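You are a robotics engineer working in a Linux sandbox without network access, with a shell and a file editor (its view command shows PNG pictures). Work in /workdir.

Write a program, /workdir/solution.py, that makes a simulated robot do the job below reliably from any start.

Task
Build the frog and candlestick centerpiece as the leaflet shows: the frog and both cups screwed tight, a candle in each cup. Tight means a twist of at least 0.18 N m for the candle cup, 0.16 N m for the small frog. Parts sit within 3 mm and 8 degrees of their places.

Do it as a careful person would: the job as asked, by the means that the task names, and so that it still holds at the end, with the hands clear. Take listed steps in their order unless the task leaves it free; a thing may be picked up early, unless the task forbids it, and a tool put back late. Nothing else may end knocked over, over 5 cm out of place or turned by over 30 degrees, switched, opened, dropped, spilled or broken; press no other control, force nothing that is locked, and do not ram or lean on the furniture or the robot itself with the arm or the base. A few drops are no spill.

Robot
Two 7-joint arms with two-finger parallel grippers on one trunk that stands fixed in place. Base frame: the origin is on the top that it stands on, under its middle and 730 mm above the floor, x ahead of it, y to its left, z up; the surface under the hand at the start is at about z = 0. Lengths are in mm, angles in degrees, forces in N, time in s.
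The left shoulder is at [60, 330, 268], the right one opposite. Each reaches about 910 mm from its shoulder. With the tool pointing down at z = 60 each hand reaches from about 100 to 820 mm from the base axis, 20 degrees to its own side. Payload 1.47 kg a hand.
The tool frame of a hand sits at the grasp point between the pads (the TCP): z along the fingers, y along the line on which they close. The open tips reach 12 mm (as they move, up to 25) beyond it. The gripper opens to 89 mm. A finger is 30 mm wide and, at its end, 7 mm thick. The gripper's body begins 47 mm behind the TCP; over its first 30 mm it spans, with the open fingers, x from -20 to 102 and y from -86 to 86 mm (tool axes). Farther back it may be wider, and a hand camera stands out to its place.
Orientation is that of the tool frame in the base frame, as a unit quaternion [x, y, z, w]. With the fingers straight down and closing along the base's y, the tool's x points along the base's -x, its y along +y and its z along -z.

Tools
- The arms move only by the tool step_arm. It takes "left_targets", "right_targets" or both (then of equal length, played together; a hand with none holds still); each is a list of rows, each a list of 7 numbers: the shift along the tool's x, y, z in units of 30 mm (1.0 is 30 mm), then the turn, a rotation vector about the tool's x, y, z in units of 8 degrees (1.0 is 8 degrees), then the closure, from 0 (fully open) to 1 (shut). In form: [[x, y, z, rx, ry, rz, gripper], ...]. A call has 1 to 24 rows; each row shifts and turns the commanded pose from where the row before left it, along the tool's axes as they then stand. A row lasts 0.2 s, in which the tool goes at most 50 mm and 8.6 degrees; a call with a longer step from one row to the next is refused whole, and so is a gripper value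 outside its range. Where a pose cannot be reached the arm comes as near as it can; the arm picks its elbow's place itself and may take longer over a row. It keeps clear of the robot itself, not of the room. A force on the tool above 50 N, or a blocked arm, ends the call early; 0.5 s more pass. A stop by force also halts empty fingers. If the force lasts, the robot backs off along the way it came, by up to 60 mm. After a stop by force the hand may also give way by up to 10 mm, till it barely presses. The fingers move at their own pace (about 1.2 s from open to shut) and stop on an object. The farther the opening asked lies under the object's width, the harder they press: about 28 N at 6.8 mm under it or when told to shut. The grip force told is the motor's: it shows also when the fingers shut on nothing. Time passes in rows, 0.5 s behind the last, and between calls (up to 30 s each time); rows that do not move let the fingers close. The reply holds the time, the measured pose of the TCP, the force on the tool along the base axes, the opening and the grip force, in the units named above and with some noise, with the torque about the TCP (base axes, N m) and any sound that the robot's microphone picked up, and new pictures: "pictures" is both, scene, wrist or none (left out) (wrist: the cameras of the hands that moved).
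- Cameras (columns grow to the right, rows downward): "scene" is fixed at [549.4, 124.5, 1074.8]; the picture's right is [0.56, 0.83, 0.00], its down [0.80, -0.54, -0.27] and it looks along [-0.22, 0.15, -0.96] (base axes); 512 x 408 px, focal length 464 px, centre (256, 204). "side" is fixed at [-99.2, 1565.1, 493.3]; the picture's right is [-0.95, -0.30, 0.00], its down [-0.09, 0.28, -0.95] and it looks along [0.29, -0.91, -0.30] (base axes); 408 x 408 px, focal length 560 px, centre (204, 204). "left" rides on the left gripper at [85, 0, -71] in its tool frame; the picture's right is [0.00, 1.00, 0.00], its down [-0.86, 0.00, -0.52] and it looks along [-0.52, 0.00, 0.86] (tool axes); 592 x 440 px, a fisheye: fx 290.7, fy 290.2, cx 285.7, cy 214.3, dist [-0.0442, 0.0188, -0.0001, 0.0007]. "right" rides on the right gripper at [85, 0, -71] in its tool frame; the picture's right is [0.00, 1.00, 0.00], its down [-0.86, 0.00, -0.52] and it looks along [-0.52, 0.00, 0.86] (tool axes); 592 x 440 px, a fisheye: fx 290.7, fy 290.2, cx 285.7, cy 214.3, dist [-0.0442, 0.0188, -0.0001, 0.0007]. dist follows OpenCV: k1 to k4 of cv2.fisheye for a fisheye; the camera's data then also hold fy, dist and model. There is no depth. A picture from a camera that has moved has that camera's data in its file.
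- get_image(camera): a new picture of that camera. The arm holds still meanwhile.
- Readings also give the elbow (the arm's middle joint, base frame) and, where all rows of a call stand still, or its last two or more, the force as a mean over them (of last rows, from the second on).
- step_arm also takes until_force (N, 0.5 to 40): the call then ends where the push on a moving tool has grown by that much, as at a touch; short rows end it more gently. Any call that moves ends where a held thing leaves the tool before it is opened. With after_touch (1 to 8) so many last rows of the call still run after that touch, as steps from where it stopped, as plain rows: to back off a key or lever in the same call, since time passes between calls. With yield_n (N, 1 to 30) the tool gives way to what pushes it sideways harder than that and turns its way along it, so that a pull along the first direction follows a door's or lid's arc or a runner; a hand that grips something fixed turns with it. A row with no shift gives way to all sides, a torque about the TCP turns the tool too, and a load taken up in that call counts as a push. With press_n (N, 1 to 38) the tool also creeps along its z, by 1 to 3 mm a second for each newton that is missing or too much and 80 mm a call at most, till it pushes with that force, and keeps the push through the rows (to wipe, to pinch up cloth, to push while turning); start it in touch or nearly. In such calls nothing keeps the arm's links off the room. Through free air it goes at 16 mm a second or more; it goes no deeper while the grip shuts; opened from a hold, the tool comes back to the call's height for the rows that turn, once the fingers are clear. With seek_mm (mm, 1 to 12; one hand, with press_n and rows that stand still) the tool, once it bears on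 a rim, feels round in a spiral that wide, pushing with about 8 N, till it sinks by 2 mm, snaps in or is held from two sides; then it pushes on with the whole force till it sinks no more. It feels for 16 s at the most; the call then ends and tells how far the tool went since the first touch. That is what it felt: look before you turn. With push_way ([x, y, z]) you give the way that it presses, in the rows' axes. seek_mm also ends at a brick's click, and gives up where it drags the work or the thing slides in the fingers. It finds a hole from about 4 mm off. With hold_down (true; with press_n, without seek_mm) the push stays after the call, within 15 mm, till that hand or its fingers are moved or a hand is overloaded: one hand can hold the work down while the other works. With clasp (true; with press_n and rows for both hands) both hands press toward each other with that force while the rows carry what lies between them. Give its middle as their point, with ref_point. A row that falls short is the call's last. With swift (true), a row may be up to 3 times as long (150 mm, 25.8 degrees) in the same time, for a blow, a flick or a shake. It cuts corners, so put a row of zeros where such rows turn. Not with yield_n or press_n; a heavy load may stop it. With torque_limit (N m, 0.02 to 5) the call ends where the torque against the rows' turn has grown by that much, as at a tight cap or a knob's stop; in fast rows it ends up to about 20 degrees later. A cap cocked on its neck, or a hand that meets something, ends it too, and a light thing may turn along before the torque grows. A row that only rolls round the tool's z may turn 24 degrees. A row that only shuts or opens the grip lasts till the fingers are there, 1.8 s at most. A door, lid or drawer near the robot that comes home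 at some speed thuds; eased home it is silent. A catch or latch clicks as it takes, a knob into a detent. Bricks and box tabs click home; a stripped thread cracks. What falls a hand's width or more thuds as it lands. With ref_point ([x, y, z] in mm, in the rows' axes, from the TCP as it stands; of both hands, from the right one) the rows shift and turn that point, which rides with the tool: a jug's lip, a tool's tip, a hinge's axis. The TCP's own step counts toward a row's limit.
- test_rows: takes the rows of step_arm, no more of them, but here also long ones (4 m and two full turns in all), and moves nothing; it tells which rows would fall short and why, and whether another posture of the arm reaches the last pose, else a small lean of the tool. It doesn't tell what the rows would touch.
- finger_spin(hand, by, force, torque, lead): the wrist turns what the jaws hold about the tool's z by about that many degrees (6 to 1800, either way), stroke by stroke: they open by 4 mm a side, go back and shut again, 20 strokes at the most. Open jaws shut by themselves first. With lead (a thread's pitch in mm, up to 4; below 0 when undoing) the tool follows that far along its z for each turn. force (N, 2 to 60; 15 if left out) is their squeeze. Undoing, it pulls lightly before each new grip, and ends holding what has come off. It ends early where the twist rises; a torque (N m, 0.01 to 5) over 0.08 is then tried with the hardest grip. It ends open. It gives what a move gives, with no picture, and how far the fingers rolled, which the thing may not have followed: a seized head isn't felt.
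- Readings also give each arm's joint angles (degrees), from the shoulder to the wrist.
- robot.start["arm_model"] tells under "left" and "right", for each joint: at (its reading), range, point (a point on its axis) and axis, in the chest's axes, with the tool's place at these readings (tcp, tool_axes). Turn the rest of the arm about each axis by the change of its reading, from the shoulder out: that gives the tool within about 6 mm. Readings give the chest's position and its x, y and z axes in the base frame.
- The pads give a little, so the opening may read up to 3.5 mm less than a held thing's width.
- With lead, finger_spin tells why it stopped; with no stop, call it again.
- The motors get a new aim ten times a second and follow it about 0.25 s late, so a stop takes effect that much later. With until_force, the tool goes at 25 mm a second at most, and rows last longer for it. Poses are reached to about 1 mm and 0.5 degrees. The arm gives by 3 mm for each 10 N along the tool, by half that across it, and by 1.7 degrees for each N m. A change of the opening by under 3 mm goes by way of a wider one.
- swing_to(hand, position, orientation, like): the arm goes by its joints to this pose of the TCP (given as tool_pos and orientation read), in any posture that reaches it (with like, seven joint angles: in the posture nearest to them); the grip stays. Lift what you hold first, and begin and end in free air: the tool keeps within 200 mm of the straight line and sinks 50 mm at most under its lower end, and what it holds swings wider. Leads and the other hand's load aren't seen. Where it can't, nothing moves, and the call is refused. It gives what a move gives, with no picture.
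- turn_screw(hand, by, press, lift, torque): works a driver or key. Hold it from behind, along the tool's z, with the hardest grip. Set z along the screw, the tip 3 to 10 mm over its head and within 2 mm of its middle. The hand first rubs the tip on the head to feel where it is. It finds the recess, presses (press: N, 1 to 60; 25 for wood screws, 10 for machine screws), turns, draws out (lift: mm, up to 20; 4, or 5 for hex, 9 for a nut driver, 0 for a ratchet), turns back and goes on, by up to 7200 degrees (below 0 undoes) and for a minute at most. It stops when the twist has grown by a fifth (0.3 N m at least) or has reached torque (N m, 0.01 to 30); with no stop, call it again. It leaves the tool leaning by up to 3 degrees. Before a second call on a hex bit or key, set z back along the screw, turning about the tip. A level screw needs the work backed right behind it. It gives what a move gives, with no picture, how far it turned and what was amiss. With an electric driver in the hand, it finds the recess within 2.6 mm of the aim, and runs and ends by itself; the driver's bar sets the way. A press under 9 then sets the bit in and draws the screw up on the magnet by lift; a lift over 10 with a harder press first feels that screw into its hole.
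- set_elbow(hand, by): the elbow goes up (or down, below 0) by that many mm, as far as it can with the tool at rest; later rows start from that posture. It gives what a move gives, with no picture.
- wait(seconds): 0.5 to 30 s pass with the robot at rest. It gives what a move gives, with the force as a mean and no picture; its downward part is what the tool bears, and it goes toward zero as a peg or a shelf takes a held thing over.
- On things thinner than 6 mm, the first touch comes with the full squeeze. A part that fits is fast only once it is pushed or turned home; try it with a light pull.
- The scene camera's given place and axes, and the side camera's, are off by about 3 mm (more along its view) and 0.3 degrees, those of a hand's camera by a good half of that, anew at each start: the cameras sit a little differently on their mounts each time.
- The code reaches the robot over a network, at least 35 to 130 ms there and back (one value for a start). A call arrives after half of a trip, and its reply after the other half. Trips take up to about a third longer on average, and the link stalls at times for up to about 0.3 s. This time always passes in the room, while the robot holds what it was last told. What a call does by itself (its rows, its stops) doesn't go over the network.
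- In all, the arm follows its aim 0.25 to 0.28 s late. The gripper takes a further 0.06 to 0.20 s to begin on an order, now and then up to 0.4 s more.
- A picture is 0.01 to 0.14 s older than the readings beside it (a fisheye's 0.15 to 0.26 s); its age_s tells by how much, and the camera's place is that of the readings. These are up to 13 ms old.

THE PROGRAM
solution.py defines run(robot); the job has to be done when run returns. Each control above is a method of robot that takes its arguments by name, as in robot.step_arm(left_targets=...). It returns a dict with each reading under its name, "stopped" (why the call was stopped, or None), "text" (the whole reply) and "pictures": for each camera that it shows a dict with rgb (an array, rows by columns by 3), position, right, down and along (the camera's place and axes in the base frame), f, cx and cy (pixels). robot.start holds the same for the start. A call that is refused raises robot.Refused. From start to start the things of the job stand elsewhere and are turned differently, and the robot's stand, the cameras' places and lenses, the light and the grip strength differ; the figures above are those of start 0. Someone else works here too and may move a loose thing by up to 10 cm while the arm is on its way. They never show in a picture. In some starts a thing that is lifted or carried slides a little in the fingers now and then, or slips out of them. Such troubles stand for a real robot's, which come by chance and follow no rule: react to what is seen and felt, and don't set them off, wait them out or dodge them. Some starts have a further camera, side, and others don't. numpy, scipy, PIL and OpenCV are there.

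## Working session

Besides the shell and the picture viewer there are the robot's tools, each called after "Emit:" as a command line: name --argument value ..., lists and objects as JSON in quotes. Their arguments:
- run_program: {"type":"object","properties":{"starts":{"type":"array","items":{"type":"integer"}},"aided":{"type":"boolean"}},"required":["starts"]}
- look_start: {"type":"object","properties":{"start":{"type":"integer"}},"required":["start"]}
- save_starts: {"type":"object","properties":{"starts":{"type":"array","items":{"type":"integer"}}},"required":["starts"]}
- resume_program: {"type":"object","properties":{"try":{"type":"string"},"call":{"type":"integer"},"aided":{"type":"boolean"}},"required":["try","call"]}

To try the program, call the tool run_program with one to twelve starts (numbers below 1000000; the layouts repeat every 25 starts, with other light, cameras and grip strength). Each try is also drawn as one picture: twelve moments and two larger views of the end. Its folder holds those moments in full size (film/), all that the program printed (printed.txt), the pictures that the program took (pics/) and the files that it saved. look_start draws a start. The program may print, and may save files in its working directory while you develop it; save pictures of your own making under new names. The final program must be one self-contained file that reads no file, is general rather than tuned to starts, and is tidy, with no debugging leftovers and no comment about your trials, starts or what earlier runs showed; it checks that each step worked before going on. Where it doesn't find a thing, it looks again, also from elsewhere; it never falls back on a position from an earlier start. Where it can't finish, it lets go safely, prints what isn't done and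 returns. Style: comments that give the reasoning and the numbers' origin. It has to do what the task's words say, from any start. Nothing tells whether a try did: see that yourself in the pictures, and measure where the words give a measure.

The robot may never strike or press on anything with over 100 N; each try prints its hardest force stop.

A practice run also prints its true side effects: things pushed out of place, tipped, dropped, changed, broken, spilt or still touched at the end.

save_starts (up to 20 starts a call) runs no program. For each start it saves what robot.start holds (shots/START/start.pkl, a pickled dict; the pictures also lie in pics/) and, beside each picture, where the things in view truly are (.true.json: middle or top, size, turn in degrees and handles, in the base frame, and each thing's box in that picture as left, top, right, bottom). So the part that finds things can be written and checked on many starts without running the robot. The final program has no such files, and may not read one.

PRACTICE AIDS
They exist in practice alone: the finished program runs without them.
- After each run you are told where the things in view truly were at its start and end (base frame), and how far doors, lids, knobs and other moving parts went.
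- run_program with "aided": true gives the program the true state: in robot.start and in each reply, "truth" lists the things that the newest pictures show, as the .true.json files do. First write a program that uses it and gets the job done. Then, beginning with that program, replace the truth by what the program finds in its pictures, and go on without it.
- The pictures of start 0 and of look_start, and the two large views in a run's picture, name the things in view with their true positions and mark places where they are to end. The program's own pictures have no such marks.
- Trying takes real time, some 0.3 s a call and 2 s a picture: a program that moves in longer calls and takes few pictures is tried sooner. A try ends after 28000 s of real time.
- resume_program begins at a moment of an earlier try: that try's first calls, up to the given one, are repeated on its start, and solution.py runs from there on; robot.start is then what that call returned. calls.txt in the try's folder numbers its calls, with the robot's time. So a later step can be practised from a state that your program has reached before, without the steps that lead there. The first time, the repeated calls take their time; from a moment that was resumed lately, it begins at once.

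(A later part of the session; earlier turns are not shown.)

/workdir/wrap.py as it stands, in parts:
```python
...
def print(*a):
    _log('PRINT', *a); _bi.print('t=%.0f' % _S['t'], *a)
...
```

Emit:
run_program --starts '[25,26,27,28,29,30,31,32,33,34,35,36]' --aided true

```text
start 25: the program ran to its end; ended at 1364 s after 684 calls; force stops 0; side effects: none; picture: runs/025_start25/film.png
truly, at the start (base frame, mm): three-rod base middle [345.0, 381.0, 90.0], turned -89.0 degrees; round foot middle [486.0, 611.0, 9.0], turned -21.0 degrees; ball bead middle [254.0, 52.0, 15.0], turned -145.0 degrees; vase spindle middle [97.0, 730.0, 26.0], turned -47.0 degrees; spacer ring middle [376.0, 180.0, 5.0], turned 165.0 degrees; spool spindle middle [265.0, 661.0, 15.0], turned 180.0 degrees; drip pan middle [458.0, -48.0, 6.0], turned -61.0 degrees; finial foot middle [155.0, 126.0, 9.0], turned 28.0 degrees; tapered stem middle [227.0, 479.0, 11.0], turned 47.0 degrees; finial collar middle [391.0, 592.0, 5.0], turned 175.0 degrees; finial ball middle [460.0, 238.0, 25.0], turned 100.0 degrees; round foot middle [356.0, -6.0, 9.0], turned -115.0 degrees; vase spindle middle [256.0, 144.0, 26.0], turned -159.0 degrees; ball bead middle [465.0, 419.0, 15.0], turned 72.0 degrees; drip pan middle [127.0, -19.0, 6.0], turned 166.0 degrees; short candle middle [397.0, 74.0, 44.0], turned -28.0 degrees
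truly, at the end (base frame, mm): three-rod base middle [340.0, 383.0, 90.0], turned -90.0 degrees; round foot middle [340.0, 277.0, 31.0], turned -78.0 degrees; ball bead middle [340.0, 489.0, 54.0], turned -54.0 degrees; vase spindle middle [341.0, 278.0, 66.0], turned -142.0 degrees; spacer ring middle [340.0, 489.0, 125.0], turned -141.0 degrees; spool spindle middle [340.0, 489.0, 145.0], turned 151.0 degrees; drip pan middle [339.0, 488.0, 165.0], turned 12.0 degrees; finial foot middle [340.0, 384.0, 30.0], turned 104.0 degrees; tapered stem middle [341.0, 384.0, 50.0], turned 43.0 degrees; finial collar middle [340.0, 383.0, 66.0], turned 156.0 degrees; finial ball middle [341.0, 382.0, 96.0], turned 133.0 degrees; round foot middle [340.0, 488.0, 31.0], turned -36.0 degrees; vase spindle middle [340.0, 488.0, 95.0], turned -89.0 degrees; ball bead middle [341.0, 279.0, 106.0], turned 27.0 degrees; drip pan middle [341.0, 278.0, 126.0], turned -177.0 degrees; short candle middle [341.0, 278.0, 189.0], turned -1.0 degrees
t=158 tapered stem: the tapered stem is not between the fingers
t=166 tapered stem: the tapered stem is not where it was
t=325 frog: the frog does not sit right in the grip
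t=1364 Done.

start 26: the program ran to its end; ended at 1334 s after 658 calls; force stops 0; side effects: none; picture: runs/025_start26/film.png
truly, at the start (base frame, mm): three-rod base middle [321.0, -129.0, 90.0], turned 90.0 degrees; round foot middle [143.0, 113.0, 9.0], turned 4.0 degrees; ball bead middle [213.0, -72.0, 15.0], turned -166.0 degrees; vase spindle middle [290.0, 151.0, 26.0], turned -144.0 degrees; spacer ring middle [85.0, -116.0, 5.0], turned 85.0 degrees; spool spindle middle [355.0, 124.0, 15.0], turned 122.0 degrees; drip pan middle [261.0, -383.0, 6.0], turned 54.0 degrees; finial foot middle [439.0, -217.0, 9.0], turned 108.0 degrees; tapered stem middle [203.0, 34.0, 11.0], turned -68.0 degrees; finial collar middle [370.0, 227.0, 5.0], turned 79.0 degrees; finial ball middle [220.0, -488.0, 25.0], turned -118.0 degrees; round foot middle [78.0, -548.0, 9.0], turned 23.0 degrees; vase spindle middle [396.0, -531.0, 26.0], turned -175.0 degrees; ball bead middle [280.0, 284.0, 15.0], turned -84.0 degrees; drip pan middle [413.0, -296.0, 6.0], turned 98.0 degrees; short candle middle [156.0, -277.0, 44.0], turned 11.0 degrees
truly, at the end (base frame, mm): three-rod base middle [317.0, -128.0, 90.0], turned 90.0 degrees; round foot middle [316.0, -23.0, 31.0], turned 17.0 degrees; ball bead middle [317.0, -233.0, 54.0], turned 155.0 degrees; vase spindle middle [316.0, -233.0, 95.0], turned 164.0 degrees; spacer ring middle [318.0, -233.0, 125.0], turned 43.0 degrees; spool spindle middle [318.0, -233.0, 145.0], turned 85.0 degrees; drip pan middle [317.0, -24.0, 126.0], turned 119.0 degrees; finial foot middle [317.0, -128.0, 30.0], turned 131.0 degrees; tapered stem middle [317.0, -128.0, 50.0], turned -100.0 degrees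; finial ball middle [317.0, -128.0, 96.0], turned -36.0 degrees; round foot middle [318.0, -233.0, 31.0], turned 128.0 degrees; vase spindle middle [317.0, -22.0, 66.0], turned -100.0 degrees; ball bead middle [317.0, -23.0, 106.0], turned -104.0 degrees; drip pan middle [318.0, -233.0, 165.0], turned 114.0 degrees; short candle middle [317.0, -233.0, 228.0], turned -7.0 degrees; short candle middle [316.0, -23.0, 189.0], turned 68.0 degrees
t=494 round foot: the round foot is not where it was
t=1334 Done.

start 27: the program ran to its end; ended at 1295 s after 666 calls; force stops 0; side effects: none; picture: runs/025_start27/film.png
truly, at the start (base frame, mm): three-rod base middle [346.0, 8.0, 90.0], turned -94.0 degrees; round foot middle [248.0, 291.0, 9.0], turned 36.0 degrees; ball bead middle [480.0, -278.0, 15.0], turned 70.0 degrees; vase spindle middle [250.0, 36.0, 26.0], turned -129.0 degrees; spacer ring middle [213.0, -279.0, 5.0], turned 22.0 degrees; spool spindle middle [412.0, 253.0, 15.0], turned -87.0 degrees; drip pan middle [525.0, -345.0, 6.0], turned 92.0 degrees; finial foot middle [133.0, -402.0, 9.0], turned 97.0 degrees; tapered stem middle [171.0, 94.0, 11.0], turned 5.0 degrees; finial collar middle [37.0, 128.0, 5.0], turned -15.0 degrees; finial ball middle [392.0, -231.0, 25.0], turned -154.0 degrees; round foot middle [192.0, -177.0, 9.0], turned -119.0 degrees; vase spindle middle [302.0, -268.0, 26.0], turned -35.0 degrees; ball bead middle [470.0, 239.0, 15.0], turned 142.0 degrees; drip pan middle [103.0, 53.0, 6.0], turned 14.0 degrees; short candle middle [215.0, -399.0, 44.0], turned 61.0 degrees
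truly, at the end (base frame, mm): three-rod base middle [343.0, 8.0, 90.0], turned -93.0 degrees; round foot middle [337.0, -96.0, 31.0], turned 51.0 degrees; ball bead middle [338.0, -97.0, 106.0], turned 114.0 degrees; vase spindle middle [338.0, -97.0, 66.0], turned 164.0 degrees; spacer ring middle [350.0, 113.0, 125.0], turned 61.0 degrees; spool spindle middle [349.0, 112.0, 145.0], turned -90.0 degrees; drip pan middle [349.0, 112.0, 165.0], turned 151.0 degrees; finial foot middle [343.0, 9.0, 30.0], turned -180.0 degrees; tapered stem middle [344.0, 9.0, 50.0], turned -24.0 degrees; finial collar middle [344.0, 8.0, 66.0], turned 63.0 degrees; finial ball middle [344.0, 8.0, 96.0], turned -120.0 degrees; round foot middle [349.0, 113.0, 31.0], turned -150.0 degrees; vase spindle middle [349.0, 113.0, 95.0], turned 3.0 degrees; ball bead middle [349.0, 114.0, 54.0], turned 120.0 degrees; drip pan middle [338.0, -96.0, 126.0], turned -30.0 degrees; short candle middle [349.0, 113.0, 228.0], turned 142.0 degrees
t=1295 Done.

start 28: the program ran to its end; ended at 1235 s after 641 calls; force stops 0; side effects: none; picture: runs/025_start28/film.png
truly, at the start (base frame, mm): three-rod base middle [343.0, -231.0, 90.0], turned -90.0 degrees; round foot middle [243.0, 161.0, 9.0], turned -36.0 degrees; ball bead middle [117.0, -225.0, 15.0], turned 76.0 degrees; vase spindle middle [388.0, 56.0, 26.0], turned -1.0 degrees; spacer ring middle [222.0, -361.0, 5.0], turned 127.0 degrees; spool spindle middle [433.0, -124.0, 15.0], turned 61.0 degrees; drip pan middle [581.0, -502.0, 6.0], turned -85.0 degrees; finial foot middle [136.0, -431.0, 9.0], turned 50.0 degrees; tapered stem middle [614.0, 53.0, 11.0], turned -10.0 degrees; finial collar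 middle [200.0, -170.0, 5.0], turned 118.0 degrees; finial ball middle [413.0, -509.0, 25.0], turned -1.0 degrees; round foot middle [404.0, -607.0, 9.0], turned -57.0 degrees; vase spindle middle [342.0, -484.0, 26.0], turned 174.0 degrees; ball bead middle [309.0, -34.0, 15.0], turned 99.0 degrees; drip pan middle [120.0, -56.0, 6.0], turned -153.0 degrees; short candle middle [522.0, -549.0, 44.0], turned -102.0 degrees
truly, at the end (base frame, mm): three-rod base middle [338.0, -228.0, 90.0], turned -91.0 degrees; round foot middle [340.0, -124.0, 31.0], turned -58.0 degrees; ball bead middle [336.0, -333.0, 106.0], turned 12.0 degrees; vase spindle middle [341.0, -123.0, 95.0], turned -26.0 degrees; spacer ring middle [341.0, -123.0, 125.0], turned 173.0 degrees; spool spindle middle [340.0, -123.0, 145.0], turned 67.0 degrees; drip pan middle [340.0, -124.0, 165.0], turned 38.0 degrees; finial foot middle [338.0, -229.0, 30.0], turned 119.0 degrees; tapered stem middle [339.0, -228.0, 50.0], turned -83.0 degrees; finial collar middle [339.0, -229.0, 66.0], turned 87.0 degrees; finial ball middle [338.0, -229.0, 96.0], turned 44.0 degrees; round foot middle [337.0, -333.0, 31.0], turned -36.0 degrees; vase spindle middle [337.0, -334.0, 66.0], turned -143.0 degrees; ball bead middle [340.0, -123.0, 54.0], turned 88.0 degrees; drip pan middle [337.0, -333.0, 126.0], turned -163.0 degrees; short candle middle [340.0, -124.0, 228.0], turned -41.0 degrees
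t=1234 Done.

start 29: the program ran to its end; ended at 1392 s after 697 calls; force stops 0; side effects: none; picture: runs/025_start29/film.png
truly, at the start (base frame, mm): three-rod base middle [334.0, -336.0, 90.0], turned -89.0 degrees; round foot middle [130.0, -5.0, 9.0], turned 34.0 degrees; ball bead middle [215.0, -627.0, 15.0], turned -162.0 degrees; vase spindle middle [451.0, -379.0, 26.0], turned -111.0 degrees; spacer ring middle [235.0, -328.0, 5.0], turned -92.0 degrees; spool spindle middle [430.0, -178.0, 15.0], turned -25.0 degrees; drip pan middle [440.0, -721.0, 6.0], turned -178.0 degrees; finial foot middle [118.0, -554.0, 9.0], turned 174.0 degrees; tapered stem middle [330.0, 67.0, 11.0], turned 144.0 degrees; finial collar middle [216.0, 10.0, 5.0], turned -143.0 degrees; finial ball middle [116.0, -439.0, 25.0], turned -158.0 degrees; round foot middle [200.0, -540.0, 9.0], turned -59.0 degrees; vase spindle middle [425.0, -271.0, 26.0], turned -120.0 degrees; ball bead middle [391.0, -55.0, 15.0], turned 107.0 degrees; drip pan middle [209.0, -151.0, 6.0], turned 43.0 degrees; short candle middle [409.0, -569.0, 44.0], turned -60.0 degrees
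truly, at the end (base frame, mm): three-rod base middle [337.0, -331.0, 90.0], turned -88.0 degrees; round foot middle [340.0, -436.0, 31.0], turned -8.0 degrees; ball bead middle [333.0, -226.0, 54.0], turned -75.0 degrees; vase spindle middle [332.0, -226.0, 95.0], turned -34.0 degrees; spacer ring middle [334.0, -226.0, 125.0], turned -162.0 degrees; spool spindle middle [333.0, -227.0, 145.0], turned -27.0 degrees; drip pan middle [332.0, -227.0, 165.0], turned -110.0 degrees; finial foot middle [337.0, -332.0, 30.0], turned -100.0 degrees; tapered stem middle [337.0, -331.0, 50.0], turned 86.0 degrees; finial collar middle [337.0, -331.0, 66.0], turned 150.0 degrees; finial ball middle [337.0, -331.0, 96.0], turned -95.0 degrees; round foot middle [332.0, -227.0, 31.0], turned 8.0 degrees; vase spindle middle [340.0, -437.0, 66.0], turned -136.0 degrees; ball bead middle [341.0, -436.0, 106.0], turned 47.0 degrees; drip pan middle [341.0, -436.0, 126.0], turned 93.0 degrees; short candle middle [340.0, -436.0, 189.0], turned -47.0 degrees
t=549 vase spindle: the vase spindle is not where it was
t=634 spacer ring: the fingers did not get round the part
t=899 drip pan: the fingers did not get round the part
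t=909 drip pan: the fingers did not get round the part
t=1116 candle cup: the fingers did not get round the part
t=1392 Done.

start 30: the program ran to its end; ended at 1350 s after 685 calls; force stops 0; side effects: none; picture: runs/025_start30/film.png
truly, at the start (base frame, mm): three-rod base middle [361.0, 49.0, 90.0], turned -87.0 degrees; round foot middle [457.0, 410.0, 9.0], turned -6.0 degrees; ball bead middle [142.0, 157.0, 15.0], turned -102.0 degrees; vase spindle middle [256.0, 276.0, 26.0], turned -144.0 degrees; spacer ring middle [283.0, 402.0, 5.0], turned 180.0 degrees; spool spindle middle [355.0, 322.0, 15.0], turned -26.0 degrees; drip pan middle [56.0, -95.0, 6.0], turned 129.0 degrees; finial foot middle [118.0, -199.0, 9.0], turned 86.0 degrees; tapered stem middle [459.0, 243.0, 11.0], turned 15.0 degrees; finial collar middle [185.0, 283.0, 5.0], turned 157.0 degrees; finial ball middle [412.0, -254.0, 25.0], turned 149.0 degrees; round foot middle [575.0, -372.0, 9.0], turned -22.0 degrees; vase spindle middle [252.0, -201.0, 26.0], turned 121.0 degrees; ball bead middle [465.0, 14.0, 15.0], turned -132.0 degrees; drip pan middle [224.0, 61.0, 6.0], turned -23.0 degrees; short candle middle [320.0, -137.0, 44.0], turned 45.0 degrees
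truly, at the end (base frame, mm): three-rod base middle [357.0, 49.0, 90.0], turned -87.0 degrees; round foot middle [364.0, -56.0, 31.0], turned -63.0 degrees; ball bead middle [364.0, -56.0, 106.0], turned -89.0 degrees; vase spindle middle [363.0, -55.0, 66.0], turned -144.0 degrees; spacer ring middle [351.0, 154.0, 125.0], turned 132.0 degrees; spool spindle middle [352.0, 154.0, 145.0], turned -56.0 degrees; drip pan middle [363.0, -56.0, 126.0], turned 128.0 degrees; finial foot middle [358.0, 49.0, 30.0], turned 71.0 degrees; tapered stem middle [357.0, 49.0, 50.0], turned 17.0 degrees; finial collar middle [357.0, 49.0, 66.0], turned 146.0 degrees; finial ball middle [356.0, 49.0, 96.0], turned 165.0 degrees; round foot middle [351.0, 155.0, 31.0], turned 56.0 degrees; vase spindle middle [351.0, 155.0, 95.0], turned 162.0 degrees; ball bead middle [352.0, 154.0, 54.0], turned -108.0 degrees; drip pan middle [351.0, 154.0, 165.0], turned 5.0 degrees; short candle middle [363.0, -55.0, 189.0], turned 54.0 degrees
t=313 frog: the frog does not sit right in the grip
t=1350 Done.

start 31: the program ran to its end; ended at 1439 s after 715 calls; force stops 0; side effects: none; picture: runs/025_start31/film.png
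truly, at the start (base frame, mm): three-rod base middle [338.0, -423.0, 90.0], turned -90.0 degrees; round foot middle [465.0, -67.0, 9.0], turned -19.0 degrees; ball bead middle [508.0, -716.0, 15.0], turned 127.0 degrees; vase spindle middle [446.0, -209.0, 26.0], turned -130.0 degrees; spacer ring middle [254.0, -111.0, 5.0], turned 124.0 degrees; spool spindle middle [355.0, -146.0, 15.0], turned 43.0 degrees; drip pan middle [327.0, -707.0, 6.0], turned -38.0 degrees; finial foot middle [232.0, -800.0, 9.0], turned 4.0 degrees; tapered stem middle [105.0, -201.0, 11.0], turned -43.0 degrees; finial collar middle [240.0, -327.0, 5.0], turned -84.0 degrees; finial ball middle [75.0, -800.0, 25.0], turned -117.0 degrees; round foot middle [79.0, -590.0, 9.0], turned 51.0 degrees; vase spindle middle [448.0, -524.0, 26.0], turned -4.0 degrees; ball bead middle [69.0, -114.0, 15.0], turned 57.0 degrees; drip pan middle [231.0, -558.0, 6.0], turned -11.0 degrees; short candle middle [364.0, -632.0, 44.0], turned -106.0 degrees
truly, at the end (base frame, mm): three-rod base middle [336.0, -418.0, 90.0], turned -89.0 degrees; round foot middle [337.0, -523.0, 31.0], turned -93.0 degrees; ball bead middle [335.0, -313.0, 54.0], turned 169.0 degrees; vase spindle middle [336.0, -313.0, 95.0], turned -139.0 degrees; spacer ring middle [336.0, -314.0, 125.0], turned 79.0 degrees; spool spindle middle [336.0, -314.0, 145.0], turned 15.0 degrees; drip pan middle [335.0, -314.0, 165.0], turned 20.0 degrees; finial foot middle [337.0, -419.0, 30.0], turned 62.0 degrees; tapered stem middle [336.0, -418.0, 50.0], turned -75.0 degrees; finial collar middle [335.0, -418.0, 66.0], turned -153.0 degrees; finial ball middle [336.0, -419.0, 96.0], turned -52.0 degrees; round foot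 middle [335.0, -313.0, 31.0], turned 132.0 degrees; vase spindle middle [337.0, -523.0, 66.0], turned 18.0 degrees; ball bead middle [337.0, -523.0, 106.0], turned -25.0 degrees; drip pan middle [336.0, -523.0, 126.0], turned 4.0 degrees; short candle middle [337.0, -523.0, 189.0], turned -96.0 degrees
t=156 tapered stem: the fingers did not get round the part
t=266 finial ball: the finial ball is not where it was
t=348 frog: the frog does not sit right in the grip
t=1439 Done.

start 32: the program ran to its end; ended at 1254 s after 619 calls; force stops 0; side effects: none; picture: runs/025_start32/film.png
truly, at the start (base frame, mm): three-rod base middle [350.0, 253.0, 90.0], turned -89.0 degrees; round foot middle [133.0, 493.0, 9.0], turned 165.0 degrees; ball bead middle [278.0, -22.0, 15.0], turned 103.0 degrees; vase spindle middle [464.0, 529.0, 26.0], turned -112.0 degrees; spacer ring middle [477.0, 337.0, 5.0], turned 63.0 degrees; spool spindle middle [137.0, 613.0, 15.0], turned -98.0 degrees; drip pan middle [508.0, -62.0, 6.0], turned -127.0 degrees; finial foot middle [193.0, 29.0, 9.0], turned -134.0 degrees; tapered stem middle [252.0, 370.0, 11.0], turned 146.0 degrees; finial collar middle [479.0, 424.0, 5.0], turned 54.0 degrees; finial ball middle [365.0, 40.0, 25.0], turned -107.0 degrees; round foot middle [97.0, -33.0, 9.0], turned -47.0 degrees; vase spindle middle [484.0, 183.0, 26.0], turned -177.0 degrees; ball bead middle [184.0, 254.0, 15.0], turned -60.0 degrees; drip pan middle [273.0, 516.0, 6.0], turned 113.0 degrees; short candle middle [74.0, -107.0, 44.0], turned -153.0 degrees
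truly, at the end (base frame, mm): three-rod base middle [342.0, 256.0, 90.0], turned -88.0 degrees; round foot middle [338.0, 361.0, 31.0], turned 109.0 degrees; ball bead middle [339.0, 361.0, 54.0], turned 172.0 degrees; vase spindle middle [339.0, 361.0, 95.0], turned -135.0 degrees; spacer ring middle [340.0, 361.0, 125.0], turned 27.0 degrees; spool spindle middle [339.0, 362.0, 145.0], turned -167.0 degrees; drip pan middle [346.0, 151.0, 126.0], turned -118.0 degrees; finial foot middle [342.0, 256.0, 30.0], turned -141.0 degrees; tapered stem middle [342.0, 256.0, 50.0], turned 109.0 degrees; finial collar middle [342.0, 255.0, 66.0], turned -3.0 degrees; finial ball middle [342.0, 256.0, 96.0], turned -79.0 degrees; round foot middle [345.0, 152.0, 31.0], turned -75.0 degrees; vase spindle middle [345.0, 151.0, 66.0], turned -64.0 degrees; ball bead middle [346.0, 150.0, 106.0], turned -61.0 degrees; drip pan middle [339.0, 360.0, 165.0], turned 78.0 degrees; short candle middle [339.0, 361.0, 228.0], turned -99.0 degrees
t=1254 Done.

start 33: the program ran to its end; ended at 1284 s after 639 calls; force stops 0; side effects: none; picture: runs/025_start33/film.png
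truly, at the start (base frame, mm): three-rod base middle [343.0, -138.0, 90.0], turned -90.0 degrees; round foot middle [119.0, 199.0, 9.0], turned -124.0 degrees; ball bead middle [261.0, -444.0, 15.0], turned -134.0 degrees; vase spindle middle [204.0, -141.0, 26.0], turned -119.0 degrees; spacer ring middle [356.0, 118.0, 5.0], turned 81.0 degrees; spool spindle middle [234.0, 62.0, 15.0], turned 37.0 degrees; drip pan middle [236.0, -247.0, 6.0], turned -1.0 degrees; finial foot middle [199.0, -349.0, 9.0], turned -40.0 degrees; tapered stem middle [269.0, 168.0, 11.0], turned -133.0 degrees; finial collar middle [605.0, 144.0, 5.0], turned -152.0 degrees; finial ball middle [463.0, -481.0, 25.0], turned 13.0 degrees; round foot middle [72.0, -453.0, 9.0], turned 153.0 degrees; vase spindle middle [435.0, -6.0, 26.0], turned 165.0 degrees; ball bead middle [166.0, -59.0, 15.0], turned 107.0 degrees; drip pan middle [95.0, 53.0, 6.0], turned 142.0 degrees; short candle middle [347.0, -416.0, 44.0], turned 26.0 degrees
truly, at the end (base frame, mm): three-rod base middle [342.0, -140.0, 90.0], turned -90.0 degrees; round foot middle [343.0, -35.0, 31.0], turned -102.0 degrees; ball bead middle [341.0, -246.0, 106.0], turned -88.0 degrees; vase spindle middle [342.0, -35.0, 95.0], turned -100.0 degrees; spacer ring middle [343.0, -35.0, 125.0], turned 64.0 degrees; spool spindle middle [342.0, -35.0, 145.0], turned 41.0 degrees; drip pan middle [342.0, -35.0, 165.0], turned -31.0 degrees; finial foot middle [342.0, -140.0, 30.0], turned -2.0 degrees; tapered stem middle [343.0, -140.0, 50.0], turned -164.0 degrees; finial collar middle [342.0, -140.0, 66.0], turned 102.0 degrees; finial ball middle [342.0, -141.0, 96.0], turned 67.0 degrees; round foot middle [342.0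, -246.0, 31.0], turned -129.0 degrees; vase spindle middle [342.0, -245.0, 66.0], turned -155.0 degrees; ball bead middle [342.0, -36.0, 54.0], turned 131.0 degrees; drip pan middle [342.0, -245.0, 126.0], turned 95.0 degrees; short candle middle [341.0, -245.0, 189.0], turned 60.0 degrees
t=1284 Done.

start 34: the program ran to its end; ended at 1247 s after 637 calls; force stops 0; side effects: none; picture: runs/025_start34/film.png
truly, at the start (base frame, mm): three-rod base middle [355.0, 2.0, 90.0], turned -85.0 degrees; round foot middle [142.0, 171.0, 9.0], turned -47.0 degrees; ball bead middle [474.0, -361.0, 15.0], turned -2.0 degrees; vase spindle middle [355.0, 211.0, 26.0], turned 25.0 degrees; spacer ring middle [65.0, 132.0, 5.0], turned -64.0 degrees; spool spindle middle [213.0, 138.0, 15.0], turned -163.0 degrees; drip pan middle [317.0, -361.0, 6.0], turned 31.0 degrees; finial foot middle [177.0, -380.0, 9.0], turned -108.0 degrees; tapered stem middle [210.0, 378.0, 11.0], turned -157.0 degrees; finial collar middle [192.0, 261.0, 5.0], turned -13.0 degrees; finial ball middle [45.0, -433.0, 25.0], turned 31.0 degrees; round foot middle [246.0, -125.0, 9.0], turned 23.0 degrees; vase spindle middle [321.0, -191.0, 26.0], turned 121.0 degrees; ball bead middle [104.0, -87.0, 15.0], turned -18.0 degrees; drip pan middle [96.0, 51.0, 6.0], turned -128.0 degrees; short candle middle [473.0, -299.0, 44.0], turned -33.0 degrees
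truly, at the end (base frame, mm): three-rod base middle [355.0, 1.0, 90.0], turned -85.0 degrees; round foot middle [363.0, -104.0, 31.0], turned -48.0 degrees; ball bead middle [364.0, -103.0, 106.0], turned 78.0 degrees; vase spindle middle [346.0, 106.0, 95.0], turned 28.0 degrees; spacer ring middle [346.0, 107.0, 125.0], turned 23.0 degrees; spool spindle middle [347.0, 105.0, 145.0], turned -180.0 degrees; drip pan middle [346.0, 107.0, 165.0], turned 93.0 degrees; finial foot middle [354.0, 1.0, 30.0], turned -34.0 degrees; tapered stem middle [355.0, 1.0, 50.0], turned 142.0 degrees; finial collar middle [354.0, 1.0, 66.0], turned -36.0 degrees; finial ball middle [355.0, 1.0, 96.0], turned 177.0 degrees; round foot middle [346.0, 106.0, 31.0], turned 14.0 degrees; vase spindle middle [364.0, -103.0, 66.0], turned 132.0 degrees; ball bead middle [347.0, 106.0, 54.0], turned -29.0 degrees; drip pan middle [363.0, -104.0, 126.0], turned -156.0 degrees; short candle middle [363.0, -104.0, 189.0], turned 0.0 degrees
t=1247 Done.

start 35: the program ran to its end; ended at 1281 s after 643 calls; force stops 0; side effects: none; picture: runs/025_start35/film.png
truly, at the start (base frame, mm): three-rod base middle [339.0, -132.0, 90.0], turned -92.0 degrees; round foot middle [154.0, 160.0, 9.0], turned 64.0 degrees; ball bead middle [518.0, -561.0, 15.0], turned -119.0 degrees; vase spindle middle [237.0, -10.0, 26.0], turned -120.0 degrees; spacer ring middle [197.0, -169.0, 5.0], turned 29.0 degrees; spool spindle middle [425.0, -172.0, 15.0], turned -91.0 degrees; drip pan middle [228.0, -417.0, 6.0], turned -70.0 degrees; finial foot middle [187.0, -273.0, 9.0], turned 72.0 degrees; tapered stem middle [251.0, -86.0, 11.0], turned 81.0 degrees; finial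 collar middle [430.0, 170.0, 5.0], turned -62.0 degrees; finial ball middle [412.0, -448.0, 25.0], turned 82.0 degrees; round foot middle [84.0, -454.0, 9.0], turned -121.0 degrees; vase spindle middle [447.0, -265.0, 26.0], turned 39.0 degrees; ball bead middle [322.0, 192.0, 15.0], turned -44.0 degrees; drip pan middle [269.0, 110.0, 6.0], turned -5.0 degrees; short candle middle [297.0, -327.0, 44.0], turned -93.0 degrees
truly, at the end (base frame, mm): three-rod base middle [335.0, -134.0, 90.0], turned -93.0 degrees; round foot middle [339.0, -29.0, 31.0], turned 71.0 degrees; ball bead middle [331.0, -239.0, 106.0], turned -74.0 degrees; vase spindle middle [339.0, -29.0, 95.0], turned -103.0 degrees; spacer ring middle [340.0, -30.0, 125.0], turned 50.0 degrees; spool spindle middle [340.0, -30.0, 145.0], turned -151.0 degrees; drip pan middle [330.0, -239.0, 126.0], turned -14.0 degrees; finial foot middle [335.0, -134.0, 30.0], turned 52.0 degrees; tapered stem middle [335.0, -134.0, 50.0], turned 105.0 degrees; finial collar middle [335.0, -134.0, 66.0], turned -82.0 degrees; finial ball middle [335.0, -134.0, 96.0], turned 135.0 degrees; round foot middle [331.0, -239.0, 31.0], turned -10.0 degrees; vase spindle middle [331.0, -239.0, 66.0], turned 17.0 degrees; ball bead middle [340.0, -28.0, 54.0], turned -59.0 degrees; drip pan middle [340.0, -30.0, 165.0], turned -11.0 degrees; short candle middle [330.0, -239.0, 189.0], turned -85.0 degrees
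t=277 frog: the frog does not sit right in the grip
t=1281 Done.

start 36: the program ran to its end; ended at 1254 s after 632 calls; force stops 0; side effects: none; picture: runs/025_start36/film.png
truly, at the start (base frame, mm): three-rod base middle [348.0, -315.0, 90.0], turned -89.0 degrees; round foot middle [144.0, -254.0, 9.0], turned 27.0 degrees; ball bead middle [172.0, -431.0, 15.0], turned 147.0 degrees; vase spindle middle [327.0, -112.0, 26.0], turned 136.0 degrees; spacer ring middle [176.0, -503.0, 5.0], turned -66.0 degrees; spool spindle middle [210.0, -127.0, 15.0], turned 109.0 degrees; drip pan middle [372.0, -619.0, 6.0], turned -9.0 degrees; finial foot middle [88.0, -485.0, 9.0], turned -12.0 degrees; tapered stem middle [110.0, -10.0, 11.0], turned -158.0 degrees; finial collar middle [235.0, -191.0, 5.0], turned -120.0 degrees; finial ball middle [457.0, -671.0, 25.0], turned -43.0 degrees; round foot middle [267.0, -632.0, 9.0], turned -88.0 degrees; vase spindle middle [179.0, -699.0, 26.0], turned 155.0 degrees; ball bead middle [437.0, -368.0, 15.0], turned -151.0 degrees; drip pan middle [247.0, -457.0, 6.0], turned -177.0 degrees; short candle middle [66.0, -752.0, 44.0], turned 9.0 degrees
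truly, at the end (base frame, mm): three-rod base middle [336.0, -314.0, 90.0], turned -90.0 degrees; round foot middle [335.0, -419.0, 31.0], turned -28.0 degrees; ball bead middle [336.0, -419.0, 106.0], turned 172.0 degrees; vase spindle middle [335.0, -419.0, 66.0], turned 88.0 degrees; spacer ring middle [335.0, -209.0, 125.0], turned 13.0 degrees; spool spindle middle [336.0, -208.0, 145.0], turned 78.0 degrees; drip pan middle [336.0, -209.0, 165.0], turned 57.0 degrees; finial foot middle [336.0, -313.0, 30.0], turned 69.0 degrees; tapered stem middle [336.0, -313.0, 50.0], turned -156.0 degrees; finial collar middle [336.0, -313.0, 66.0], turned -156.0 degrees; finial ball middle [336.0, -313.0, 96.0], turned -1.0 degrees; round foot middle [337.0, -209.0, 31.0], turned -14.0 degrees; vase spindle middle [336.0, -208.0, 95.0], turned -109.0 degrees; ball bead middle [336.0, -208.0, 54.0], turned -95.0 degrees; drip pan middle [336.0, -419.0, 126.0], turned -172.0 degrees; short candle middle [336.0, -209.0, 228.0], turned 123.0 degrees
t=1254 Done.
```

```bash
cd /workdir; ls runs/025_start25/film; python3 - <<'E'
import cv2
im=cv2.imread('/workdir/runs/025_start25/film.png'); print(im.shape)
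E
grep -l "leant on" runs/025*/log.txt; cat t_seek.py | head -30; python3 t_seek.py 025 | tail -30
```

```text
00_0s.png
01_36s.png
02_102s.png
03_132s.png
04_187s.png
05_262s.png
06_367s.png
07_608s.png
08_832s.png
09_973s.png
10_1170s.png
11_1364s.png
(1000, 1280, 3)
runs/025_start29/log.txt
import re,glob,sys,numpy as np
pat=sys.argv[1] if len(sys.argv)>1 else '021'
def pos(l): return np.array([float(x) for x in re.search(r'\[([^\]]+)\] F',l).group(1).split()])
def frc(l): return np.array([float(x) for x in re.search(r'F \[([^\]]+)\]',l).group(1).split()])
TIP={'tall':179.5,'middle':128,'short':140}
for f in sorted(glob.glob('runs/%s_start*/log.txt'%pat)):
    L=open(f).read().split('\n'); 
    for i,l in enumerate(L):
        if '>> fit' in l: name=l.split('[')[1].split('[')[0].strip(); rod=l.split()[-1]; foot=float(l.split('[')[2].split(']')[0].split()[2]); lean=float(l.split(']')[1])
        if 'seek_mm' in l and abs(lean)<1:
            p0,p1=pos(L[i-2]),pos(l); dt=float(l.split()[1])-float(L[i-2].split()[1])
            txt=l[l.index('q ['):].split(']',1)[1]
            print(f.split('/')[1][9:],l.split()[0],'%-14s %-6s'%(name,rod),'touch %5.1f'%(p0[2]-foot-TIP[rod]),'F',frc(L[i-2]),'d',(p1-p0).round(1),'%.0fs'%dt,txt[:110])
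30 176 finial ball    middle touch   0.0 F [ 0.1  0.6 -0.6] d [ -1.4   1.8 -57. ] 10s  ['the left tool went since the first touch: [-1.4, 0.9, -36.0]', 'stopped in row 3 (left hand): it sank and b
30 225 frog           middle touch  -0.6 F [-0.1  0.4  1.1] d [ 3.6 -2.3 -3.3] 10s  ['the right tool went since the first touch: [3.7, -2.4, -3.4]', 'stopped in row 3 (right hand): it sank and 
30 557 candle cup     tall   touch  -2.0 F [-0.7 -1.4 -0.1] d [-1.2  0.6 -2.9] 7s  ['the left tool went since the first touch: [-1.1, 0.8, -3.3]', 'stopped in row 3 (left hand): it sank and be
31 263 frog           middle touch  -0.1 F [ 0.   1.  -0.6] d [-1.5  0.7 -3.5] 7s  ['the right tool went since the first touch: [-1.8, 0.5, -3.4]', 'stopped in row 3 (right hand): it sank and 
31 433 drip pan       tall   touch  -1.2 F [0.4 2.6 0.7] d [ -0.4   1.1 -18.2] 6s  ['the right tool went since the first touch: [-0.6, 0.4, -17.7]', 'stopped in row 3 (right hand): it sank and
31 464 round foot     short  touch  -1.5 F [ 0.4 -0.2 -0.8] d [ -0.8   1.4 -68.7] 10s  ['the right tool went since the first touch: [-1.0, 1.2, -68.5]']
31 494 vase spindle   short  touch  -0.6 F [ 0.6 -0.3 -0.7] d [  2.    0.6 -74.3] 10s  ['the right tool went since the first touch: [0.6, 0.6, -73.0]']
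31 521 ball bead      short  touch  -1.7 F [-0.3 -0.3 -1.2] d [ -0.7   2.  -46.7] 12s  ['the right tool went since the first touch: [-0.6, 1.5, 0.0]', 'stopped in row 3 (right hand): it sank and b
31 709 candle         tall   touch  23.5 F [1.2 2.7 0.3] d [  1.9   0.8 -19.2] 22s  ['the right tool went since the first touch: [1.9, 0.4, -0.1]']
32 194 frog           middle touch   0.0 F [-0.8  0.9 -0.4] d [-5.3  1.3 -3. ] 18s  ['the left tool went since the first touch: [-4.0, 1.4, 0.0]', 'stopped in row 3 (left hand): it sank and bea
32 512 candle cup     tall   touch  -1.5 F [-0.6  0.6  0.6] d [-0.3  0.5 -3.2] 6s  ['the left tool went since the first touch: [-0.3, 0.2, -3.0]', 'stopped in row 3 (left hand): it sank and be
32 548 candle cup     short  touch   0.4 F [-0.7  0.7  1.1] d [-2.4 -1.9 -4.8] 9s  ['the left tool went since the first touch: [-2.4, -2.0, -4.8]', 'stopped in row 3 (left hand): it sank and b
32 584 candle         short  touch  23.6 F [-0.1  1.1  0.4] d [ -0.8   0.3 -18.8] 9s  ['the left tool went since the first touch: [-1.1, -0.2, 0.1]', 'stopped in row 3 (left hand): it sank and be
33 189 frog           middle touch  -1.7 F [ 0.3 -0.6  0.8] d [ 0.5 -0.9 -1.7] 6s  ['the right tool went since the first touch: [-0.3, -1.2, -1.4]', 'stopped in row 3 (right hand): it sank and
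33 605 candle         short  touch  23.7 F [ 0.1 -0.2  0.9] d [ -3.1  -1.1 -18.7] 20s  ['the right tool went since the first touch: [-2.9, -1.9, 0.4]']
34 200 frog           middle touch   1.0 F [ 0.2 -0.6  0.3] d [ 0.5 -1.8 -4.1] 7s  ['the right tool went since the first touch: [-0.4, -1.4, -3.5]', 'stopped in row 3 (right hand): it sank and
34 531 candle cup     tall   touch  -1.0 F [-1.   0.3 -0.7] d [-1.2  0.5 -3.8] 6s  ['the right tool went since the first touch: [-0.7, -0.1, -3.3]', 'stopped in row 3 (right hand): it sank and
35 160 finial ball    middle touch  -0.4 F [-1.9 -0.6 -0.2] d [ -1.1  -0.5 -56.9] 9s  ['the right tool went since the first touch: [-1.2, -0.7, -57.0]', 'stopped in row 3 (right hand): it sank an
35 204 frog           middle touch  -0.7 F [ 3.3 -1.2  1.2] d [ 0.6 -1.2 -3.1] 7s  ['the right tool went since the first touch: [-0.1, -1.5, -2.3]', 'stopped in row 3 (right hand): it sank and
35 273 ball bead      tall   touch  -1.4 F [ 1.1 -0.5  0.7] d [  0.7   1.3 -73.1] 10s  ['the left tool went since the first touch: [0.4, 1.2, -72.9]']
35 301 vase spindle   tall   touch  -1.6 F [-0.8 -0.2 -0.1] d [ -1.   1. -73.] 10s  ['the left tool went since the first touch: [-1.2, 1.2, -73.1]']
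35 448 vase spindle   short  touch  -1.3 F [-0.6  0.4  0.3] d [ -3.1   1.3 -73.2] 14s  ['the right tool went since the first touch: [-3.6, 0.3, 0.0]', 'stopped in row 3 (right hand): it sank and b
35 479 ball bead      short  touch  -0.7 F [-0.1 -0.2  0.4] d [ -1.3   0.1 -46.8] 8s  ['the right tool went since the first touch: [-1.9, 0.0, -46.5]', 'stopped in row 3 (right hand): it sank and
36 130 finial collar  middle touch  -0.4 F [-0.6  1.1 -0.3] d [ -0.7   0.4 -66.9] 10s  ['the right tool went since the first touch: [-0.8, 0.3, -66.6]', 'stopped in row 3 (right hand): it sank and
36 190 frog           middle touch   1.4 F [ 0.2 -0.8 -0.4] d [-7.5 -1.8 -4.2] 19s  ['the right tool went since the first touch: [-7.6, -0.9, -1.0]']
36 226 round foot     tall   touch  -1.2 F [-0.8 -0.1 -0.5] d [ -1.2  -0.4 -70.3] 10s  ['the right tool went since the first touch: [-1.3, -0.2, -70.1]']
36 287 vase spindle   tall   touch  -1.3 F [0.  1.  0.5] d [ -2.8   0.6 -73.7] 13s  ['the right tool went since the first touch: [-2.3, 0.4, 0.0]', 'stopped in row 3 (right hand): it sank and b
36 560 candle cup     short  touch  -1.0 F [-1.   0.6 -1.1] d [-2.1  0.  -3.2] 6s  ['the right tool went since the first touch: [-2.3, 0.1, -3.2]', 'stopped in row 3 (right hand): it sank and 
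36 595 candle         short  touch  23.8 F [-0.3  0.   1. ] d [ -0.8   0.1 -19.2] 5s  ['the right tool went since the first touch: [-0.7, 0.5, -18.9]', 'stopped in row 3 (right hand): it sank and
36 626 candle         tall   touch  23.3 F [ 1.4  0.6 -0.3] d [  0.8   0.1 -18.5] 15s  ['the right tool went since the first touch: [0.0, 0.0, 0.5]', 'stopped in row 3 (right hand): it sank and be
```

View /workdir/runs/025_start29/film.png

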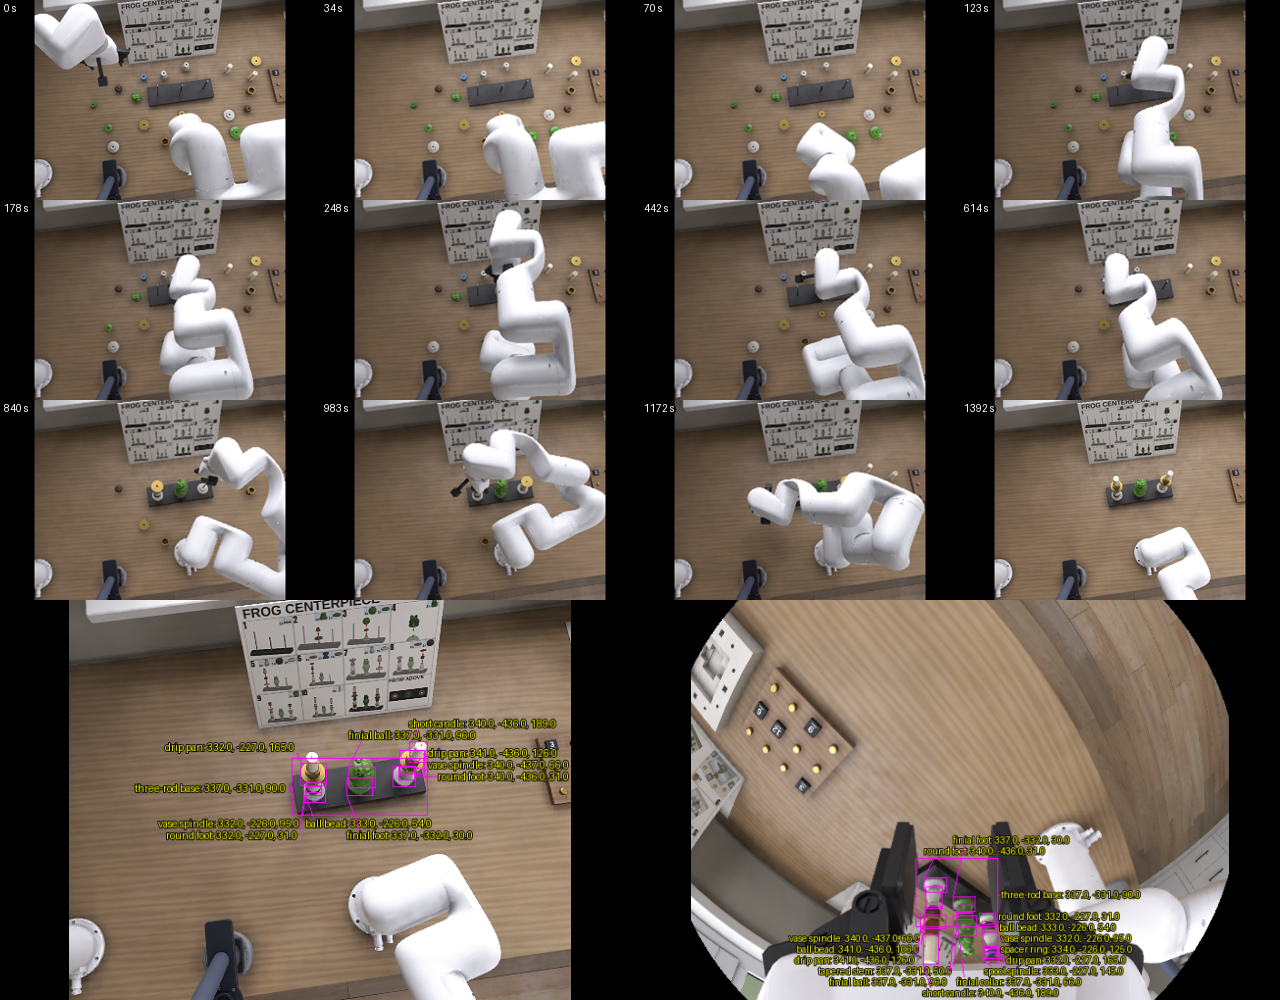

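```bash
cd /workdir; grep -n -B3 -A2 "leant on" runs/025_start29/log.txt | cut -c1-250 | sed 's/  */ /g' | head -60; echo; grep -B4 "did not get round" runs/025_start31/log.txt | cut -c1-250 | sed 's/  */ /g'; python3 - <<'E'
import re,glob,numpy as np
for f in sorted(glob.glob('/workdir/runs/025*/log.txt')):
    q={'l':[],'r':[]}
    for l in open(f):
        m=re.search(r'^\s*\d+\s+[\d.]+\s+([lr]) \w+.* q \[\s*(-?\d+)\s+(-?\d+)\]',l)
        if m: q[m.group(1)].append((int(m.group(2)),int(m.group(3))))
    print(f[18:25],[(s,np.array(v).min(0).tolist(),np.array(v).max(0).tolist()) for s,v in q.items()])
E
```

```text
703- 575 1102.8 r step n=11 [ 187.1 -127.7 279.9] F [-0.6 0. -0.1] T-0.01 op 47.0 0.1 q [144 41] 
704- 576 1112.2 r step n=7 until_force=6 [ 134.6 -210.3 97.6] F [-0.2 -0.3 -0.4] T-0.01 op 47.0 0.1 q [118 40] 
705- 577 1112.2 = locate pic112 Part(candle cup [ 119.3 -235.8] 0.74) -> True
706: 578 1114.0 r step n=2 until_force=3 [ 136.8 -211.5 97.9] F [-0.1 -0.4 -0.6] T0.03 op 47.0 0.0 q [107 62] ['the right forearm leant on something, up to 36 N', 'stops so far: 1', 'stopped in row 1 (right hand): the arm was blocked (forearm 
707: 579 1115.8 r step n=5 [ 188. -126.3 279.5] F [-0.5 0.7 0.3] T0.02 op 47.0 0.1 q [141 62] ['the right forearm leant on something, up to 8 N', 'stops so far: 1']
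708- 579 1115.8 PRINT candle cup: the fingers did not get round the part
709- 579 1115.8 >> pick candle cup short 

 86 152.4 r step n=1 until_force=3 [ 107.2 -203.8 46.9] F [-0.3 -0.8 0.5] T0.00 op 45.2 0.0 q [ 25 -14] 
 87 153.2 r step n=1 until_force=6 [ 107.3 -203.6 47.1] F [-0.2 0. 0.2] T-0.02 op 45.2 0.0 q [ 25 -14] ["right hand out of reach, approached as far as the arm can: row 1 (row 1: the arm would meet the robot's body; short by 5.0 mm and 0.0 
 88 154.5 r step n=3 [ 110.5 -193. 87. ] F [ 0.3 -0.7 0.7] T0.00 op 45.2 0.0 q [ 22 -14] 
 89 156.1 r step n=5 [ 135.6 -102.4 267.6] F [0.4 0.1 0.3] T0.02 op 45.2 0.0 q [ 16 -13] 
 89 156.1 PRINT tapered stem: the fingers did not get round the part
start25 [('l', [-61, -176], [54, 146]), ('r', [-47, -136], [34, 100])]
start26 [('l', [-48, -170], [62, 108]), ('r', [-48, -101], [44, 171])]
start27 [('l', [-42, -150], [83, 94]), ('r', [-50, -104], [78, 161])]
start28 [('l', [-48, -131], [33, 100]), ('r', [-42, -97], [55, 176])]
start29 [('l', [-48, -93], [31, 100]), ('r', [-39, -99], [160, 176])]
start30 [('l', [-58, -175], [48, 100]), ('r', [-57, -141], [37, 175])]
start31 [('l', [-47, -131], [79, 129]), ('r', [-66, -96], [61, 175])]
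start32 [('l', [-66, -176], [42, 151]), ('r', [-28, -141], [124, 84])]
start33 [('l', [-45, -162], [57, 109]), ('r', [-74, -140], [71, 175])]
start34 [('l', [-48, -154], [32, 101]), ('r', [-72, -105], [64, 176])]
start35 [('l', [-48, -132], [37, 100]), ('r', [-44, -107], [69, 175])]
start36 [('l', [-40, -138], [47, 93]), ('r', [-94, -98], [89, 176])]
```

```bash
cd /workdir; grep -E "^ *[0-9]+ +[0-9.]+ +r step n=[0-9]+ \[|PRINT|do_step" runs/025_start29/log.txt | awk '$1>=290 && $1<=600' | sed 's/  */ /g; s/F \[[^]]*\] T[-0-9.]* //' | awk '/do_step|PRINT/{print; next} {if (match($0,/n=[0-9]+/)) {n=substr($0,RSTART+2,RLENGTH-2); if (n+0>=6) print}}' | cut -c1-130 | head -70; grep -B3 "did not get round" runs/025_start29/log.txt | grep -v "n=[345] \[" | cut -c1-330 | sed 's/  */ /g'
```

```text
 299 618.0 r step n=9 [ 332. -229. 267.9] op 48.7 0.2 q [ 19 -13] 
 301 619.0 >> do_step spacer ring tall (real 1314)
 303 625.0 r step n=10 [ 300.3 -332.7 270.8] op 48.7 0.2 q [19 31] 
 304 627.0 r step n=7 [ 236.9 -331. 74.2] op 48.7 0.1 q [22 24] 
 309 634.0 PRINT spacer ring: the fingers did not get round the part
 311 641.1 r step n=19 [ 299.1 -297.6 270.9] op 48.7 0.1 q [ -6 -77] 
 312 643.2 r step n=7 [ 233.1 -304.8 74.2] op 48.7 0.1 q [ 19 -51] 
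 324 657.3 r step n=10 [ 334.1 -226.8 270.4] op 33.9 27.5 q [ 16 -10] 
 325 659.1 r step n=6 [ 334.1 -227.8 269.5] op 33.9 28.2 q [21 -4] 
 341 684.4 r step n=8 [ 334. -227.8 269.4] op 47.7 0.1 q [20 -5] 
 343 686.1 >> do_step spool spindle tall (real 1440)
 346 691.7 r step n=6 [ 431.6 -179.3 94.9] op 43.5 0.1 q [23 0] 
 368 721.2 r step n=8 [ 332.2 -230. 265.7] op 43.6 0.1 q [ 16 -10] 
 370 722.3 >> do_step drip pan tall (real 1507)
 372 727.5 r step n=12 [ 440.3 -721.1 271.8] op 63.5 0.2 q [-14 -2] 
 373 730.4 r step n=7 [ 442.2 -720.9 74.2] op 63.5 0.1 q [-10 -4] 
 385 745.8 r step n=12 [ 334.8 -226.8 266. ] op 49.7 27.5 q [ 16 -10] 
 397 761.1 r step n=6 [ 331.3 -230.2 264.4] op 63.9 0.1 q [ 15 -10] 
 399 762.2 >> do_step round foot short (real 1577)
 401 767.9 r step n=7 [134.7 -2.4 268.4] op 63.9 0.1 q [45 22] 
 402 770.0 r step n=7 [134.1 -3.9 81.5] op 63.9 0.1 q [70 24] 
 414 786.7 r step n=13 [ 330.3 -437.2 269.5] op 49.6 27.5 q [133 53] 
 426 810.6 r step n=9 [ 332.2 -436.4 227.9] op 64.3 0.0 q [123 52] 
 428 811.8 >> do_step vase spindle short (real 1687)
 431 817.9 r step n=6 [ 435.6 -334.2 117.2] op 49.5 0.0 q [102 49] 
 455 850.6 r step n=9 [ 335.2 -437.2 229.9] op 49.0 0.0 q [128 52] 
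 457 851.7 >> do_step ball bead short (real 1758)
 459 856.0 r step n=10 [390.5 -55.8 270.2] op 48.1 0.1 q [112 35] 
 460 857.9 r step n=6 [388.4 -55.8 92.5] op 48.1 0.1 q [89 42] 
 472 872.4 r step n=10 [ 336.1 -438.8 271.9] op 33.7 28.3 q [133 52] 
 483 888.4 r step n=8 [ 337.4 -439.2 227.3] op 48.2 0.0 q [127 52] 
 485 889.5 >> do_step drip pan short (real 1829)
 487 893.8 r step n=10 [ 212.1 -146.3 270.9] op 64.2 0.1 q [146 36] 
 488 896.2 r step n=7 [ 208.1 -147.9 74.4] op 64.2 0.1 q [108 50] 
 491 899.0 PRINT drip pan: the fingers did not get round the part
 493 902.8 r step n=9 [ 212.7 -146. 268. ] op 64.2 0.0 q [147 95] 
 494 905.4 r step n=7 [ 208.3 -153.2 70.8] op 64.2 0.0 q [104 113] 
 498 909.1 PRINT drip pan: the fingers did not get round the part
 509 915.2 r step n=9 [ 213.3 -145.5 270.5] op 64.2 0.0 q [143 164] 
 510 917.8 r step n=7 [ 207.9 -151.6 74.3] op 64.2 0.1 q [135 148] 
 521 931.5 r step n=8 [ 334.5 -438.4 271.2] op 50.0 27.5 q [133 55] 
 533 946.9 r step n=6 [ 335.7 -438.9 224. ] op 63.6 0.1 q [127 55] 
 535 948.1 >> do_step candle cup tall (real 1946)
 537 952.9 r step n=6 [ 297.5 -655.4 269.7] op 46.5 0.1 q [123 53] 
 538 955.5 r step n=6 [ 296.3 -657.4 98.7] op 46.5 0.1 q [104 53] 
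 550 972.9 r step n=24 [ 329.2 -228.3 268.8] op 31.5 28.0 q [134 -40] 
 567 1094.9 r step n=7 [ 332.6 -228.9 196.7] op 46.0 0.2 q [127 81] 
 568 1096.7 r step n=6 [ 331.6 -229. 270.6] op 46.0 0.1 q [135 80] 
 570 1097.8 >> do_step candle cup short (real 2472)
 575 1102.8 r step n=11 [ 187.1 -127.7 279.9] op 47.0 0.1 q [144 41] 
 579 1115.8 PRINT candle cup: the fingers did not get round the part
 584 1119.3 r step n=6 [ 158.6 -111.6 278.8] op 47.0 0.1 q [142 34] ['stops so far: 1']
 597 1145.0 r step n=7 [253.6 -98.3 280.2] op 31.5 27.2 q [150 20] ['stops so far: 1']
 598 1147.1 r step n=7 [253.8 -99.4 96.3] op 31.5 27.6 q [127 0] ['stops so far: 1']
 307 631.1 r step n=1 until_force=6 [ 231.7 -326.4 33.5] F [ 0.2 -0.5 -0.7] T0.00 op 48.7 0.0 q [21 24] ["right hand out of reach, approached as far as the arm can: row 1 (row 1: the arm would meet the robot's body; short by 3.0 mm and 0.0 degrees)"]
 309 634.0 PRINT spacer ring: the fingers did not get round the part
--
 489 896.2 = locate pic100 Part(drip pan [ 209.3 -150.9] 0.87) -> True
 490 897.4 r step n=1 until_force=3 [ 209.4 -148. 73.8] F [ 0.3 0.1 -0.4] T0.00 op 64.2 0.0 q [108 50] ["right hand out of reach, approached as far as the arm can: row 1 (row 1: the arm would meet the robot's body; short by 42.0 mm and 0.0 degrees)"]
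 491 899.0 PRINT drip pan: the fingers did not get round the part
--
 496 906.6 r step n=1 until_force=3 [ 208.4 -153.3 70.8] F [-0.4 0. 0.3] T-0.03 op 64.2 0.1 q [104 113] ["right hand out of reach, approached as far as the arm can: row 1 (row 1: the arm would meet the robot's body; short by 43.0 mm and 0.0 degrees)"]
 497 907.4 r step n=1 [ 208.3 -153.1 73.8] F [-0.1 0.1 -1. ] T0.01 op 64.2 0.1 q [105 113] 
 498 909.1 PRINT drip pan: the fingers did not get round the part
--
 577 1112.2 = locate pic112 Part(candle cup [ 119.3 -235.8] 0.74) -> True
 578 1114.0 r step n=2 until_force=3 [ 136.8 -211.5 97.9] F [-0.1 -0.4 -0.6] T0.03 op 47.0 0.0 q [107 62] ['the right forearm leant on something, up to 36 N', 'stops so far: 1', 'stopped in row 1 (right hand): the arm was blocked (forearm on something outside); the commanded pose is now the measured one']
 579 1115.8 PRINT candle cup: the fingers did not get round the part
```

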